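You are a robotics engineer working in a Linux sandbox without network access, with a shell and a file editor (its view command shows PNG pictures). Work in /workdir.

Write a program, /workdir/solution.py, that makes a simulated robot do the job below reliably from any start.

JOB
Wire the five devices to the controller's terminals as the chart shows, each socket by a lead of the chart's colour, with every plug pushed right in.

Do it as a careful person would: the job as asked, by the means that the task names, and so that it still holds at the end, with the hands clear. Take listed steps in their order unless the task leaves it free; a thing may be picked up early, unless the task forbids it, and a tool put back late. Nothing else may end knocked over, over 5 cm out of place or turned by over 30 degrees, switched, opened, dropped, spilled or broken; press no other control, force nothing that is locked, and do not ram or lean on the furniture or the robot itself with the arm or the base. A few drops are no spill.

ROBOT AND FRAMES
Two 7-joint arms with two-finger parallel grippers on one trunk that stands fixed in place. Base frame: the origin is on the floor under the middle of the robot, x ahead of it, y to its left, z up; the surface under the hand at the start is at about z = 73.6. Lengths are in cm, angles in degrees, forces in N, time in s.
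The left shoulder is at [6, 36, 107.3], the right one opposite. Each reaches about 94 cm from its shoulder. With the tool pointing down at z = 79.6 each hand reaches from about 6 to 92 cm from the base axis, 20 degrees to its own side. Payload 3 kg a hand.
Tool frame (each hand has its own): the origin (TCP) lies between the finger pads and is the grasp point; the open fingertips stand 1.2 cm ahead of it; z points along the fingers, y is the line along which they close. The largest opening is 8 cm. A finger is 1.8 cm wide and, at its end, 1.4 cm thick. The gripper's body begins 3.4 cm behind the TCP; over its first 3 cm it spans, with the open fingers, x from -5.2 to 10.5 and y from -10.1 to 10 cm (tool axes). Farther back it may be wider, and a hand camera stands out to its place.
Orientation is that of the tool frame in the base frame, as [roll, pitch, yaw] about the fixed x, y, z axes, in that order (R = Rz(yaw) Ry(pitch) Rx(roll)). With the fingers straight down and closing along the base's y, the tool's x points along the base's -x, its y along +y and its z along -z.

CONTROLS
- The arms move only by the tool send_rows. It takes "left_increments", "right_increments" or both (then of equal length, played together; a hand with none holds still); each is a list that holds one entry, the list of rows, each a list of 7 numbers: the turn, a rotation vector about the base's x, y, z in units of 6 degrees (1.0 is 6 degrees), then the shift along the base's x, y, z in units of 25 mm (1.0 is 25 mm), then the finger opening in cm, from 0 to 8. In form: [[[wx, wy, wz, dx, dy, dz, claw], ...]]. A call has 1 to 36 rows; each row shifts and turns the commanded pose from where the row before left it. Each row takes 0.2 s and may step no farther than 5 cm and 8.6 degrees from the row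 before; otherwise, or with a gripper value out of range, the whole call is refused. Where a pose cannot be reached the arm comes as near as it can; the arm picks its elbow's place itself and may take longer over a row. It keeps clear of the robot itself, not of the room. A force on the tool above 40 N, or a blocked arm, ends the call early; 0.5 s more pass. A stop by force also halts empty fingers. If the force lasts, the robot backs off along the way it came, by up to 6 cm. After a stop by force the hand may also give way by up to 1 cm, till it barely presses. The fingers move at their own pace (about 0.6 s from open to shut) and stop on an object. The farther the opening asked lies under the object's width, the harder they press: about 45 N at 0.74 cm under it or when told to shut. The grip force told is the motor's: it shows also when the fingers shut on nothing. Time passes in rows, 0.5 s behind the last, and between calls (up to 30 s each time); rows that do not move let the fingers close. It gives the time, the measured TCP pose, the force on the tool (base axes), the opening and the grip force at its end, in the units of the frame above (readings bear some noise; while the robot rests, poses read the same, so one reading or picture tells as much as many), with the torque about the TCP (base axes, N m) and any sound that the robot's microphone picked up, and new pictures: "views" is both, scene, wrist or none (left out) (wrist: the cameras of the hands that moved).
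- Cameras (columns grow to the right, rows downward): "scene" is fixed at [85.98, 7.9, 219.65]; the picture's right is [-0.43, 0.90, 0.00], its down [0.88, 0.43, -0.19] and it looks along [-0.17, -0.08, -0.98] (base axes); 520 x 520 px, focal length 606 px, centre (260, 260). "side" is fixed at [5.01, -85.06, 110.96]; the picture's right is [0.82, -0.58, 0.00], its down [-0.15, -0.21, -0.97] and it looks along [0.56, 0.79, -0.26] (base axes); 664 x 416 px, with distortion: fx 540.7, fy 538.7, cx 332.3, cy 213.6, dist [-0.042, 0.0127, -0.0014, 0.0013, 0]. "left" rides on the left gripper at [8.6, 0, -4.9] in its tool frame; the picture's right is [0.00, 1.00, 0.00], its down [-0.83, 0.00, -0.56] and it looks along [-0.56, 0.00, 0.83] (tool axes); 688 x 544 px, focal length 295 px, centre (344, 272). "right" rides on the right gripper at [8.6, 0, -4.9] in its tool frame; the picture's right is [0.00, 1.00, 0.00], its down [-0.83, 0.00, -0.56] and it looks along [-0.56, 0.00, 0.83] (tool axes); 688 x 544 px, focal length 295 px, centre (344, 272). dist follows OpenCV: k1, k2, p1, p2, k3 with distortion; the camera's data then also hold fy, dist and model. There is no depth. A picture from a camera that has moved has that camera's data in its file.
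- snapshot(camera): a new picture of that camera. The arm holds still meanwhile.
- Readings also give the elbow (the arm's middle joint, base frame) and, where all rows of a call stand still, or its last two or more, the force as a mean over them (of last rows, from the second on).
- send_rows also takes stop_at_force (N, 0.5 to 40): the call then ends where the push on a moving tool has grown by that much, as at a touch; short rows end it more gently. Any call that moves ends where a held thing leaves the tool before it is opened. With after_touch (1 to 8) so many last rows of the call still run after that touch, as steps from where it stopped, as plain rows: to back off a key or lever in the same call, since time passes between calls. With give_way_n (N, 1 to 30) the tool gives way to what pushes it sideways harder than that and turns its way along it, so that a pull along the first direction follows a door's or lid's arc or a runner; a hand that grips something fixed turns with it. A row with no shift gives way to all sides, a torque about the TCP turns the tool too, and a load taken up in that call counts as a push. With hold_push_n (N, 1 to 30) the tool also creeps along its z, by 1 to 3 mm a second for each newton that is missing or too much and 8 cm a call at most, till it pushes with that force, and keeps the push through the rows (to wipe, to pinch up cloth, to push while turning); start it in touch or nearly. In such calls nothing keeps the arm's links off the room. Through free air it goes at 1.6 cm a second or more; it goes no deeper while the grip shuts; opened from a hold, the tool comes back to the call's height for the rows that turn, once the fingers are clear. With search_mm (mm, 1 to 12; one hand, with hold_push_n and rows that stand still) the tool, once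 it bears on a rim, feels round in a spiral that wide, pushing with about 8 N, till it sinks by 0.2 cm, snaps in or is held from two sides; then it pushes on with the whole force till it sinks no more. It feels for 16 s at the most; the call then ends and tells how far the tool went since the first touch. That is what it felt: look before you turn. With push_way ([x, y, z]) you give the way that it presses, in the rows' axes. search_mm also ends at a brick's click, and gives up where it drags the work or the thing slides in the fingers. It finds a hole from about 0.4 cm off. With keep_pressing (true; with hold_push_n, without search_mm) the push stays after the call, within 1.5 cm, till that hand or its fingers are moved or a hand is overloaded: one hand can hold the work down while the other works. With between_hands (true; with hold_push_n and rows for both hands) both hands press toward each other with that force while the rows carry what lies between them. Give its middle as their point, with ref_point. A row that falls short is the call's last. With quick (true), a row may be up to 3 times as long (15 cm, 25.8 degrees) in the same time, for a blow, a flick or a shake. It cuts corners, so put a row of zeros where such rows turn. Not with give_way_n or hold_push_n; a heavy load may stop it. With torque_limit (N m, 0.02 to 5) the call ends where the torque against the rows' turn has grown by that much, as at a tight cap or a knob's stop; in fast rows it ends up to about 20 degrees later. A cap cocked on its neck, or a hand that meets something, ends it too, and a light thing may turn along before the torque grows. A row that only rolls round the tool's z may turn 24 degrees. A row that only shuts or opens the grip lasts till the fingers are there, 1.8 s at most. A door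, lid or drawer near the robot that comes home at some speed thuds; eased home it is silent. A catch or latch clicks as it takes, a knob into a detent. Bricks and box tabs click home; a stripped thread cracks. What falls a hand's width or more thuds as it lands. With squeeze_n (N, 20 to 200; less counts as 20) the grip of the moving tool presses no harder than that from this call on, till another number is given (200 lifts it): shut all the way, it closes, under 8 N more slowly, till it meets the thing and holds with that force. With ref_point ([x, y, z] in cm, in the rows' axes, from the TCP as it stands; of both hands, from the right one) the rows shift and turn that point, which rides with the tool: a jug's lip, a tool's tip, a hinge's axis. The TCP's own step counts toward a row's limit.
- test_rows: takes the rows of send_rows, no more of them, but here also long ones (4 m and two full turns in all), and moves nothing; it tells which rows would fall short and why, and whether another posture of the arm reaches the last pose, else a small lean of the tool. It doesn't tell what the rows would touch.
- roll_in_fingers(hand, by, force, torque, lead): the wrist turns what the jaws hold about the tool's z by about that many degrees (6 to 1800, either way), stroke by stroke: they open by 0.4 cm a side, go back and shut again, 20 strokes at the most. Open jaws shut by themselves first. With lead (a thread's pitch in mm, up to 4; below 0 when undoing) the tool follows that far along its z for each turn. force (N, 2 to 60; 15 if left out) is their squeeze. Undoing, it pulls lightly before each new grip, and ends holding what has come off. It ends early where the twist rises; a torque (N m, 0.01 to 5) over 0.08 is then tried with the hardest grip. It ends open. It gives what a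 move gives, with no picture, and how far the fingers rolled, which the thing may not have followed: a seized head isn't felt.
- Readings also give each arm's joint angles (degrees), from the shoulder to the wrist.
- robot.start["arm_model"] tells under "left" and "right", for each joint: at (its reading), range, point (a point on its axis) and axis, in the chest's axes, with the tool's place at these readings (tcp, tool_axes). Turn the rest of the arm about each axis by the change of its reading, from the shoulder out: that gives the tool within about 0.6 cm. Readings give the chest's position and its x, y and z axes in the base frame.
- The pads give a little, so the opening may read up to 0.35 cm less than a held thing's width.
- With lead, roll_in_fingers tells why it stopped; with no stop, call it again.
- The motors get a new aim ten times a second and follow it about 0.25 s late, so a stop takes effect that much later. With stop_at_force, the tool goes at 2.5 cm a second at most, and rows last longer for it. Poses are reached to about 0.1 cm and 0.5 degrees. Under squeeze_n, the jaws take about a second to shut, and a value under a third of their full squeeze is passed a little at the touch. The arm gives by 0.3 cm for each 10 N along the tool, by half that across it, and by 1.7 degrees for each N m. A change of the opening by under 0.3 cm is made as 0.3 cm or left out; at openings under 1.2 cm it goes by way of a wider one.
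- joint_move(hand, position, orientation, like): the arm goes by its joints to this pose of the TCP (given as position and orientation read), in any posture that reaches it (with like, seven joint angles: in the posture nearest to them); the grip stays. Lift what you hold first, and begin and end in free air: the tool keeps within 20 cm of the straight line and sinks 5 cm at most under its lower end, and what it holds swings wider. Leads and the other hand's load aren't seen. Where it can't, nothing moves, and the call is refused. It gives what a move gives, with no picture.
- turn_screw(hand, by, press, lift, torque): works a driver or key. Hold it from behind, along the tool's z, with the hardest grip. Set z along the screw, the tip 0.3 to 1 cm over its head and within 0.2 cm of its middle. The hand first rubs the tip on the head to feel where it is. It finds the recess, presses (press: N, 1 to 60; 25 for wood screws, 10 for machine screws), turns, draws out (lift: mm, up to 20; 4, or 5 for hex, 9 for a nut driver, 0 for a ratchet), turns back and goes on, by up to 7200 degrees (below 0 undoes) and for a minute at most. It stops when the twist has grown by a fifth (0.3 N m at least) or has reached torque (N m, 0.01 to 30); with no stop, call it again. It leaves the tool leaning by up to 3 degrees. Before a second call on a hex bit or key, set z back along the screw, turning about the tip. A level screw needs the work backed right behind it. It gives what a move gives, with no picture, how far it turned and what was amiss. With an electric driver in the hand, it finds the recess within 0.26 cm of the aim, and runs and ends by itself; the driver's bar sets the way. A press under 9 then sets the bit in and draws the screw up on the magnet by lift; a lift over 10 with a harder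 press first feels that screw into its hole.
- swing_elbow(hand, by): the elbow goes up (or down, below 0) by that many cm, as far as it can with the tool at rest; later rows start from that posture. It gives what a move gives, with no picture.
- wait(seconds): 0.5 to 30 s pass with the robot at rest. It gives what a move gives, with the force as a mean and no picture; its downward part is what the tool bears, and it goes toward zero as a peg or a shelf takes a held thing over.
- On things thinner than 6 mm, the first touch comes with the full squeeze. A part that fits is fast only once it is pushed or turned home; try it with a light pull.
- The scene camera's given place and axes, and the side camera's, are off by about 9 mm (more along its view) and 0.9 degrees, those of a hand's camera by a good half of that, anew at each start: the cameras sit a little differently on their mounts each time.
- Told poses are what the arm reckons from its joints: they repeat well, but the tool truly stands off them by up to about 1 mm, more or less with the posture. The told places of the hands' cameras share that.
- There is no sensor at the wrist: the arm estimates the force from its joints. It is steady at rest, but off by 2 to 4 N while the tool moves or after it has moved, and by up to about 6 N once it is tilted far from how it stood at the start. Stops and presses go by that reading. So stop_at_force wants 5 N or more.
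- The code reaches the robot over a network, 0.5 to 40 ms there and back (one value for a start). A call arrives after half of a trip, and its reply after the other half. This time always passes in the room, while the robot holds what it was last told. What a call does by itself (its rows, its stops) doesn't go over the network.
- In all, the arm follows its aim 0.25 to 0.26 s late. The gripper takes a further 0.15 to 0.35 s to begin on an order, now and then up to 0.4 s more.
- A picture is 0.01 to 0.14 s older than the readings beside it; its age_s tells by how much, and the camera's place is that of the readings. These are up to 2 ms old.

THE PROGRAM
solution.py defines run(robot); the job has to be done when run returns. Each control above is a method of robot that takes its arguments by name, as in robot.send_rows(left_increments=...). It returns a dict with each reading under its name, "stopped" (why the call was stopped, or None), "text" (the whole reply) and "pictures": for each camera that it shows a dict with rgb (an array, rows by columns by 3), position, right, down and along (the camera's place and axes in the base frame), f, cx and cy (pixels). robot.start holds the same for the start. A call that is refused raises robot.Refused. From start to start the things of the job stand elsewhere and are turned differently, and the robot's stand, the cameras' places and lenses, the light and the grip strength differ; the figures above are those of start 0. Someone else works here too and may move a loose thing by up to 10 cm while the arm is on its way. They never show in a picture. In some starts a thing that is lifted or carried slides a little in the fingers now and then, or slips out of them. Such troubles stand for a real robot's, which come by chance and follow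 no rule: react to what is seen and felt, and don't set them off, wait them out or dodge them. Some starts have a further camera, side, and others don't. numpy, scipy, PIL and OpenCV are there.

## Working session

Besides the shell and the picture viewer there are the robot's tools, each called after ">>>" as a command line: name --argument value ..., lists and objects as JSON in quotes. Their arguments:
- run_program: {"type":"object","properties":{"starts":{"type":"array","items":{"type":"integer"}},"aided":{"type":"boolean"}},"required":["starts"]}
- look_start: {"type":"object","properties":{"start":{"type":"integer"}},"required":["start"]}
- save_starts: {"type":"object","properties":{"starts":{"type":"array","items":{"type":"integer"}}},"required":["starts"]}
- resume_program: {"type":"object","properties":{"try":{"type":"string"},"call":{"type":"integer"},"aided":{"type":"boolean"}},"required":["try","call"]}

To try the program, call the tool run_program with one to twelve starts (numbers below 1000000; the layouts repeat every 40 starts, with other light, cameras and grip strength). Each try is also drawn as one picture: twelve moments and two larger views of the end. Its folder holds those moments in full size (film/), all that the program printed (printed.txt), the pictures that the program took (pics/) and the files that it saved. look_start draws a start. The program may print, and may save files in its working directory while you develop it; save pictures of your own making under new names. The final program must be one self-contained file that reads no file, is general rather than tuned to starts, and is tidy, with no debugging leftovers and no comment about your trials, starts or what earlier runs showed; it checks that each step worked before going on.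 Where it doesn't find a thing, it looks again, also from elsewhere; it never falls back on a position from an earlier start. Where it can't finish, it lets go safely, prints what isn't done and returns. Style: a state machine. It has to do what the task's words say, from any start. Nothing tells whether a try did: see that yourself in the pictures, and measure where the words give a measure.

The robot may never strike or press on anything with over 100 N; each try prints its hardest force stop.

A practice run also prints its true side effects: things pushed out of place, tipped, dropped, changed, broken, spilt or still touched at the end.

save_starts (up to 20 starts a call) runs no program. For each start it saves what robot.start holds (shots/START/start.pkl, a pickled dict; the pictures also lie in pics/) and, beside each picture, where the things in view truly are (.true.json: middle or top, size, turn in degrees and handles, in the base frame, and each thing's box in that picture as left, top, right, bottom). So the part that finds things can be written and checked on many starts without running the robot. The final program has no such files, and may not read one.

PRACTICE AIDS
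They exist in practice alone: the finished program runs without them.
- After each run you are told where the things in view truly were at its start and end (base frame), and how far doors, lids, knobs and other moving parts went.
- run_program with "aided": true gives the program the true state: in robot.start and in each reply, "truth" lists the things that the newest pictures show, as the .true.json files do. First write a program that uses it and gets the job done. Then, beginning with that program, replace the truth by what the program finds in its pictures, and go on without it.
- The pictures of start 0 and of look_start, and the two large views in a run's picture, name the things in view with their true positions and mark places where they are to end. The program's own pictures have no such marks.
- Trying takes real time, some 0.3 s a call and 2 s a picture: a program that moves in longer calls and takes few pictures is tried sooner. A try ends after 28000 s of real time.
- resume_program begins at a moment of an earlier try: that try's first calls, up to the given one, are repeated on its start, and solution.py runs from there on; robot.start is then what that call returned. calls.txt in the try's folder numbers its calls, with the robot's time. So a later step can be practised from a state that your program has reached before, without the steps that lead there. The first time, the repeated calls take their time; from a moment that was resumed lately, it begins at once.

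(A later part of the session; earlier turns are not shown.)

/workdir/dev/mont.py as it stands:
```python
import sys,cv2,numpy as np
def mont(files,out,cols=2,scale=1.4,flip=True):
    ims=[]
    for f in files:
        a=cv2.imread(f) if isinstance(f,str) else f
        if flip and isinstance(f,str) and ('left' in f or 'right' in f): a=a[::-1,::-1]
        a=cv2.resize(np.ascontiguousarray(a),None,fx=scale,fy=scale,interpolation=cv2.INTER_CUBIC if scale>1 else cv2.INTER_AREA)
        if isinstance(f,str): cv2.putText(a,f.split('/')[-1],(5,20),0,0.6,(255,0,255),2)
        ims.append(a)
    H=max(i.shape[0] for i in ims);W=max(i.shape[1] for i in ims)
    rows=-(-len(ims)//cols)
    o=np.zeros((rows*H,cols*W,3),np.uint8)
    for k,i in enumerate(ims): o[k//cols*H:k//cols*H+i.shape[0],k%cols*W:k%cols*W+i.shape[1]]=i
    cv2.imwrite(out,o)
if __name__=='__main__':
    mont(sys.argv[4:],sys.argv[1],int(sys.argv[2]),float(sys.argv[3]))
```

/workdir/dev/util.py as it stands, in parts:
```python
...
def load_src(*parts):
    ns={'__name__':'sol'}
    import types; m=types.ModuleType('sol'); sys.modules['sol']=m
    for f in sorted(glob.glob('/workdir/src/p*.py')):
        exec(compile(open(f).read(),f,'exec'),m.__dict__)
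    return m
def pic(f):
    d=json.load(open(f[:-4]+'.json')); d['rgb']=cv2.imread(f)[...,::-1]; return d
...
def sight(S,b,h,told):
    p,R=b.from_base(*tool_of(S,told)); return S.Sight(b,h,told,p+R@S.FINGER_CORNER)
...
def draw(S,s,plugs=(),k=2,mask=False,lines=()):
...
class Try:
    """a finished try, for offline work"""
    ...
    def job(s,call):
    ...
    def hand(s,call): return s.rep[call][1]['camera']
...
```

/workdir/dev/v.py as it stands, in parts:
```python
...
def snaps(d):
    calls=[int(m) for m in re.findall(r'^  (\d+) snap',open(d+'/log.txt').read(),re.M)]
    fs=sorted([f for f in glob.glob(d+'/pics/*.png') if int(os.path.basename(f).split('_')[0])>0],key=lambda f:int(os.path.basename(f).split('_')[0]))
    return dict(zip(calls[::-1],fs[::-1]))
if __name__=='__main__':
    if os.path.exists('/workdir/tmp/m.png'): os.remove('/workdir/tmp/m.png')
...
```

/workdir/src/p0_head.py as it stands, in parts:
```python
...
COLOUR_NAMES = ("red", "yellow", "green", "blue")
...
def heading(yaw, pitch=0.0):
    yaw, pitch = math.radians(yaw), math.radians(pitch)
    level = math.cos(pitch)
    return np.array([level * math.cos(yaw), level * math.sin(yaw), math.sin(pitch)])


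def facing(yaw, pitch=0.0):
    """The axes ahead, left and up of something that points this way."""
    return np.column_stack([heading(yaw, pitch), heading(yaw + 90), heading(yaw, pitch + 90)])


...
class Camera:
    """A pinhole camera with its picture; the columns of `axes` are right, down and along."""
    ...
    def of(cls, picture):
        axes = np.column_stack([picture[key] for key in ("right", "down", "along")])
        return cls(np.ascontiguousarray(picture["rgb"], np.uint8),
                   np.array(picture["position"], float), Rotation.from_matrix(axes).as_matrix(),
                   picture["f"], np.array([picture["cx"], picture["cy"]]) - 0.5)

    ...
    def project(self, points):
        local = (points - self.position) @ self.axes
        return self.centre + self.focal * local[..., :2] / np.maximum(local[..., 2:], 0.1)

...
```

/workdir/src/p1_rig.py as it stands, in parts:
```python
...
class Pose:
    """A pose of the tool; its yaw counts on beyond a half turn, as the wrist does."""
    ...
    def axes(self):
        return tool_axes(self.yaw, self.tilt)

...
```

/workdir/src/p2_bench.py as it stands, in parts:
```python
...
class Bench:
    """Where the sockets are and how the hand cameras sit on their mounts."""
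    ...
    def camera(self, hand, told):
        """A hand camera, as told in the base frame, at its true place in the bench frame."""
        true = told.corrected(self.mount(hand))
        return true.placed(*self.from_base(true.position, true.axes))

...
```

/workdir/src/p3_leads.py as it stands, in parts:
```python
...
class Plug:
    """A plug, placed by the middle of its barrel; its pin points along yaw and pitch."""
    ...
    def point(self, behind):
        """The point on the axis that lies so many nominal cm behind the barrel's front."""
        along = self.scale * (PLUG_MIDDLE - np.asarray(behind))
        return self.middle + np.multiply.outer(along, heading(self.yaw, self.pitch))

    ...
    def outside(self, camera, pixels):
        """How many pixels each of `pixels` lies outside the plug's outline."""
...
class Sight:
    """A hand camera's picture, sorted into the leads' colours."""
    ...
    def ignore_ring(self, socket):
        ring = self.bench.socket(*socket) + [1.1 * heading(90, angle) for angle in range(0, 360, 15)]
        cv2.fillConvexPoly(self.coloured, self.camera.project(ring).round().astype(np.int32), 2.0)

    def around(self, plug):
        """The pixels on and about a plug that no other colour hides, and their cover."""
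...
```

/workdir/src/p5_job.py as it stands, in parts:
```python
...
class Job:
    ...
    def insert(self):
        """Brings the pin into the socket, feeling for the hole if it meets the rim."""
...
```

View /workdir/tmp/m.png

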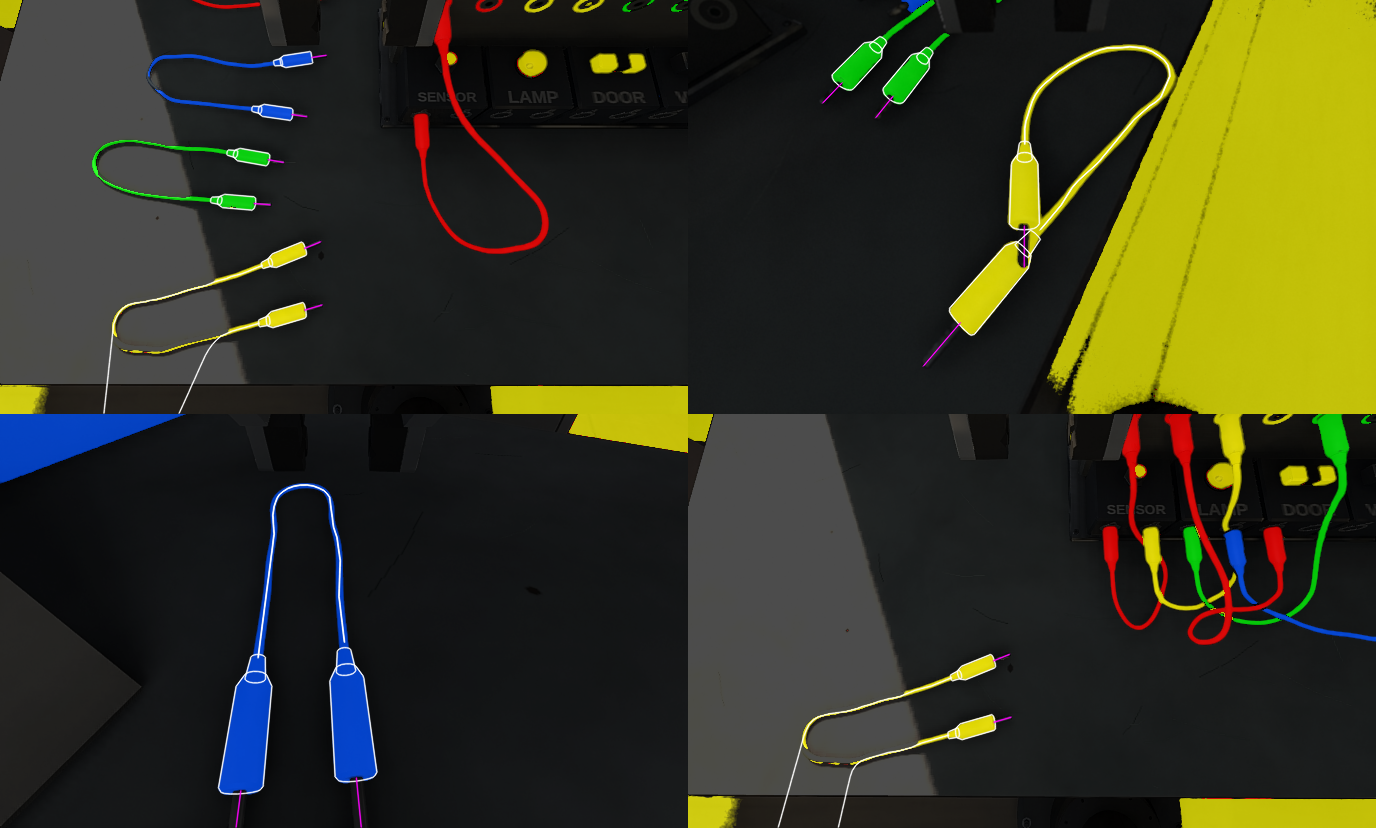

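```bash
cd /workdir && cat > dev/held_data.py <<'E'
"""collects first ALIGN pictures -> tmp/held.pkl"""
from util import *; import re
S=load_src(); D=[]
for r in sys.argv[1:]:
    t=Try(S,r)
    for m in re.finditer(r'== CARRY[^\n]* (red|yellow|green|blue) None\n(?:  .*\n)*== ALIGN ([DT])(\d) try (\d+) off \[(.*?)\] lean (\S+).*\n  (\d+) snap',t.log):
        c=int(m[7]); j=t.job(c); h=t.hand(c); p=j.rig.pose(h); s=j.rig.sight(h)
        D.append(dict(name='%s:%d'%(r,c),colour=S.COLOUR_NAMES.index(m[1]),socket=('DT'.index(m[2]),int(m[3])),off=np.array(m[5].split(),float),lean=float(m[6]),pose=vars(p),hand=h,
            values=j.bench.values,grey=j.bench.grey,file=t.snaps[c]))
pickle.dump(D,open('/workdir/tmp/held.pkl','wb')); print(len(D))
E
grep -h "== ALIGN\|== CARRY" runs/012_start8/log.txt | head -2; python3 dev/held_data.py 13.0 13.3 13.13
cat > dev/t_held3.py <<'E'
from util import *
S=load_src(); np.set_printoptions(precision=2,suppress=True,linewidth=200)
from scipy.special import expit
from scipy.optimize import least_squares
def cases():
    for d in pickle.load(open('/workdir/tmp/held.pkl','rb')):
        b=S.Bench(); b.values=d['values']; b.grey=d['grey']; pose=S.Pose(**d['pose'])
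        s=S.Sight(b,d['hand'],S.Camera.of(pic(d['file'])),pose.place+pose.axes@S.FINGER_CORNER)
        if d['socket'][0]: s.ignore_ring(d['socket'])
        yield d,s,pose,S.Plug(d['colour'],b.scale,pose.place+pose.axes@d['off'],pose.yaw,pose.tilt-d['lean'])
def moved(p,c,behind):
    yaw,pitch=p.yaw+c[3],p.pitch+c[4]
    return S.replace(p,middle=p.point(behind)+S.facing(yaw,pitch)@(c[:3]+(p.scale*(behind-1.6),0,0)),yaw=yaw,pitch=pitch)
def fit(s,g,behind,spread,start=0,slide=0):
    ch=np.zeros(6); ch[4]=start/spread[4]; ch[0]=slide/spread[0]; p=moved(g,ch*spread,behind)
    for soft in (3,1.5,.7,.7):
        px,own=s.around(p)
        def e(v):
            c=v*spread
            return np.concatenate([v,expit((c[5]-moved(g,c,behind).outside(s.camera,px))/soft)-own])
        r=least_squares(e,ch,ftol=1e-3,max_nfev=15); ch=r.x; p=moved(g,ch*spread,behind)
    return p,ch*spread,r.cost
if __name__=='__main__':
  for d,s,pose,g in cases():
    behind=1.6+((g.middle-pose.place-.7*pose.axes[:,2])@S.heading(g.yaw,g.pitch))/g.scale
    o=[fit(s,g,behind,np.array([.3,.2,.015,.5,10,e])) for e in (1e-3,1.)]
    print(d['name'],'rygb'[d['colour']],'DT'[d['socket'][0]],round(d['lean']),'| %.1f %.0f |'%(o[0][1][4],o[0][2]),'%.2f %.2f %.2f y%.1f p%.1f e%.1f'%tuple(o[1][1]),round(o[1][2]))
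E
python3 dev/t_held3.py | paste - -
```

```text
== CARRY D0 try 1 left cost 2.36 [ 6.58 23.44  1.43] y-116 t9 None
== ALIGN D0 try 1 off [-0.41  0.    0.92] lean 10.0 skew 0.0 tail None
74
13.0:36 r D 0 | 0.5 18 | 0.05 0.03 0.00 y-0.0 p-0.3 e0.4 15	13.0:56 r T 0 | 0.9 33 | -0.02 0.03 0.00 y-0.0 p-0.7 e0.8 23
13.0:137 y D 0 | 2.8 57 | 0.03 0.04 0.00 y1.0 p0.1 e1.4 29	13.0:160 y T 0 | 2.8 132 | -0.09 0.02 0.00 y0.2 p1.8 e0.6 119
13.0:183 g D 15 | -5.5 110 | 0.07 0.01 0.00 y-2.0 p-5.1 e-0.2 111	13.0:217 g D 15 | -2.6 106 | -0.21 -0.01 -0.01 y-0.9 p-1.9 e-0.6 106
13.0:256 g T 0 | -2.0 136 | -0.04 0.03 0.00 y-0.4 p-2.5 e0.2 135	13.0:282 b D 0 | 0.8 20 | 0.02 0.02 0.00 y-0.4 p0.4 e0.2 19
13.0:304 b T 0 | 0.4 43 | -0.07 0.04 0.00 y-0.0 p-1.0 e0.6 38	13.0:346 r D 15 | 0.6 20 | 0.05 0.01 0.00 y0.0 p-0.6 e0.7 16
13.0:374 r T 0 | 1.4 23 | -0.04 0.04 0.00 y-0.1 p0.4 e0.5 18	13.0:437 y D 0 | 0.7 17 | -0.04 0.02 0.00 y-0.2 p0.0 e0.4 14
13.0:460 y T 0 | 4.7 190 | -0.13 0.08 0.00 y0.0 p2.4 e1.2 153	13.0:486 g D 0 | 1.0 145 | 0.08 0.03 0.00 y0.4 p-0.1 e0.5 140
13.0:506 g T 0 | -2.3 135 | -0.07 0.04 0.00 y0.2 p-2.4 e0.0 135	13.0:530 b D 15 | -0.4 44 | 0.14 0.04 0.00 y-0.5 p-1.2 e0.5 42
13.0:555 b T 0 | 0.7 34 | -0.09 0.04 0.00 y-0.1 p-0.3 e0.5 30	13.0:578 g D 15 | 0.4 119 | 0.24 0.06 0.00 y-0.1 p-0.8 e0.9 112
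13.0:606 g T 0 | -0.8 121 | -0.01 0.03 0.00 y-0.2 p-1.4 e0.2 120	13.0:643 b D 0 | 1.2 94 | -0.04 0.06 0.00 y0.6 p-0.1 e0.7 82
13.0:662 b T 0 | 0.6 41 | -0.07 0.04 0.00 y-0.3 p-0.2 e0.3 39	13.3:35 r D 0 | 1.5 34 | -0.05 0.04 0.00 y0.6 p-0.5 e1.0 20
13.3:56 r T 0 | 0.5 33 | -0.06 0.04 0.00 y-0.3 p-0.6 e0.5 30	13.3:91 y D 0 | 7.1 27 | -0.09 0.03 -0.00 y0.7 p5.7 e0.6 21
13.3:161 y T 0 | 1.9 88 | -0.03 0.06 0.00 y0.5 p-0.1 e1.0 71	13.3:185 g D 15 | -0.4 22 | -0.03 0.02 0.00 y-0.8 p-0.2 e-0.1 21
13.3:211 g T 0 | -0.2 26 | 0.01 0.03 0.00 y-0.3 p-0.4 e0.1 26	13.3:234 b D 0 | 1.4 22 | 0.10 0.04 0.00 y0.2 p0.5 e0.4 19
13.3:256 b T 0 | 0.1 49 | -0.04 0.02 0.00 y0.1 p0.1 e-0.0 49	13.3:282 r D 15 | 1.1 20 | 0.09 0.02 0.00 y-0.3 p-0.2 e0.8 15
13.3:313 r T 0 | 1.1 38 | -0.06 0.06 0.00 y0.3 p-0.6 e0.8 29	13.3:346 y D 0 | 1.7 37 | 0.20 0.03 0.00 y-0.1 p0.7 e0.5 34
13.3:365 y T 0 | 2.4 140 | -0.14 0.05 0.00 y-0.1 p1.0 e0.7 128	13.3:400 g D 0 | 1.8 26 | 0.06 0.02 0.00 y0.4 p1.3 e0.2 25
13.3:422 g T 0 | -0.7 31 | -0.07 -0.02 0.00 y0.1 p-0.7 e-0.0 31	13.3:444 b D 15 | -0.8 17 | -0.02 0.03 0.00 y-0.1 p-1.3 e0.3 16
13.3:478 b T 0 | -0.5 43 | -0.22 -0.00 0.00 y-0.3 p1.2 e-0.8 35	13.3:519 g D 15 | -0.0 23 | 0.00 0.04 0.00 y-0.1 p0.6 e-0.4 22
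13.3:551 g T 0 | 0.3 32 | -0.03 0.04 0.00 y-0.1 p0.5 e-0.1 32	13.3:613 b D 0 | 2.0 80 | 0.04 0.03 0.00 y0.3 p1.8 e0.1 79
13.3:634 b T 0 | -0.2 32 | -0.07 0.02 0.00 y-0.5 p-0.2 e-0.0 32	13.13:62 r D 0 | 0.9 29 | 0.02 -0.12 0.00 y-0.1 p-0.6 e0.9 17
13.13:82 r T 0 | 0.8 48 | 0.03 -0.10 0.00 y-0.3 p-0.4 e0.7 39	13.13:118 y D 0 | 8.8 164 | -1.07 -0.10 -0.01 y-0.3 p15.1 e-2.6 31
13.13:158 y D -3 | 4.1 17 | -0.07 -0.13 -0.00 y0.1 p4.7 e-0.4 15	13.13:178 y T 0 | 4.2 177 | -0.22 -0.08 0.00 y0.4 p4.1 e0.1 177
13.13:204 g D 15 | 1.0 24 | -0.17 -0.13 -0.00 y-0.4 p3.3 e-1.0 24	13.13:250 g D 15 | -0.7 40 | 0.09 -0.11 0.01 y-1.0 p-1.5 e0.8 36
13.13:279 g D 15 | -0.4 31 | 0.21 -0.13 0.01 y-0.5 p-1.8 e1.3 22	13.13:349 g D 15 | -2.7 29 | 0.18 -0.11 0.00 y-0.7 p-3.6 e0.8 25
13.13:376 g D 15 | -9.8 53 | -0.81 -0.11 -0.06 y0.0 p-9.4 e-3.1 32	13.13:420 g D 15 | -2.1 33 | 0.26 -0.14 0.00 y-0.4 p-3.5 e1.6 20
13.13:446 g T 0 | -1.8 29 | -0.18 -0.09 0.00 y-0.9 p-0.9 e-0.6 25	13.13:469 b D 0 | -1.4 16 | -0.15 -0.10 -0.00 y-0.5 p-0.9 e-0.3 14
13.13:545 b T 0 | -1.0 21 | -0.19 0.06 0.00 y-0.7 p-0.3 e-0.3 20	13.13:571 r D 15 | 2.2 20 | -0.17 -0.12 -0.00 y0.1 p2.3 e-0.1 20
13.13:610 r T 0 | 0.2 32 | -0.12 -0.12 0.00 y-0.4 p0.3 e-0.0 32	13.13:718 y D 0 | 4.7 19 | -0.10 -0.09 -0.00 y0.0 p4.4 e0.2 19
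13.13:743 y T 0 | 0.1 95 | -0.13 -0.11 -0.00 y-0.3 p-0.3 e0.2 93	13.13:766 g D 0 | 0.9 10 | -0.08 0.03 -0.00 y0.3 p1.0 e-0.0 10
13.13:787 g T 0 | -1.5 26 | -0.12 -0.11 0.00 y-0.5 p-0.7 e-0.5 23	13.13:869 b D 15 | -1.5 13 | -0.10 0.02 -0.00 y-0.0 p-1.1 e-0.1 14
13.13:898 b T 0 | -0.7 19 | -0.17 -0.00 0.00 y-0.3 p-0.5 e-0.1 19	13.13:920 g D 15 | -1.7 14 | -0.04 0.04 -0.00 y0.3 p-0.8 e-0.3 14
13.13:980 g D 15 | -0.3 26 | 0.10 -0.01 -0.00 y0.0 p2.8 e-1.4 13	13.13:1008 g D 20 | -27.5 150 | 0.12 0.04 -0.01 y-0.0 p-5.6 e-1.9 16
13.13:1042 g D 15 | -0.1 43 | -0.94 0.01 -0.01 y-0.2 p3.7 e-1.5 24	13.13:1074 g D 20 | -6.5 53 | 0.32 -0.03 0.00 y-0.5 p-6.0 e-1.7 41
13.13:1108 g D 15 | -3.9 25 | 0.08 0.01 0.00 y-0.3 p-5.3 e1.4 13	13.13:1146 g D 20 | -4.9 25 | 0.00 0.02 -0.01 y-0.5 p-3.7 e-1.7 18
13.13:1188 g D 15 | -4.2 20 | 0.07 0.05 0.00 y-0.1 p-4.9 e0.4 18	13.13:1231 g D 15 | -2.6 35 | 0.33 0.01 0.01 y-0.2 p-5.0 e1.8 16
13.13:1283 b D 10 | 4.5 49 | -0.17 0.05 -0.00 y0.1 p4.4 e0.0 49	13.13:1310 b T 0 | 2.4 17 | -0.16 0.01 0.00 y-0.6 p2.4 e-0.0 17
```

```bash
cd /workdir && cat > tmp/t5.py <<'E'
import sys; sys.path.insert(0,'dev')
from t_held3 import *
A=[];B=[]
for d,s,pose,g in cases():
    if d['name'] in sys.argv[1:]:
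        c=s.camera.project(g.middle); x,y=int(3*(687-c[0])),int(3*(543-c[1]))
        A.append(draw(S,s,[g],k=3)[y-170:y+190,x-85:x+85]); B.append(draw(S,s,[g],k=3,mask=True)[y-170:y+190,x-85:x+85])
mont([np.ascontiguousarray(a) for a in A+B],'tmp/m.png',len(A),1)
E
python3 tmp/t5.py 13.0:183 13.0:217 13.0:256 13.0:460 13.0:643 13.13:118 13.13:178 13.13:920
```

```text
(no output)
```

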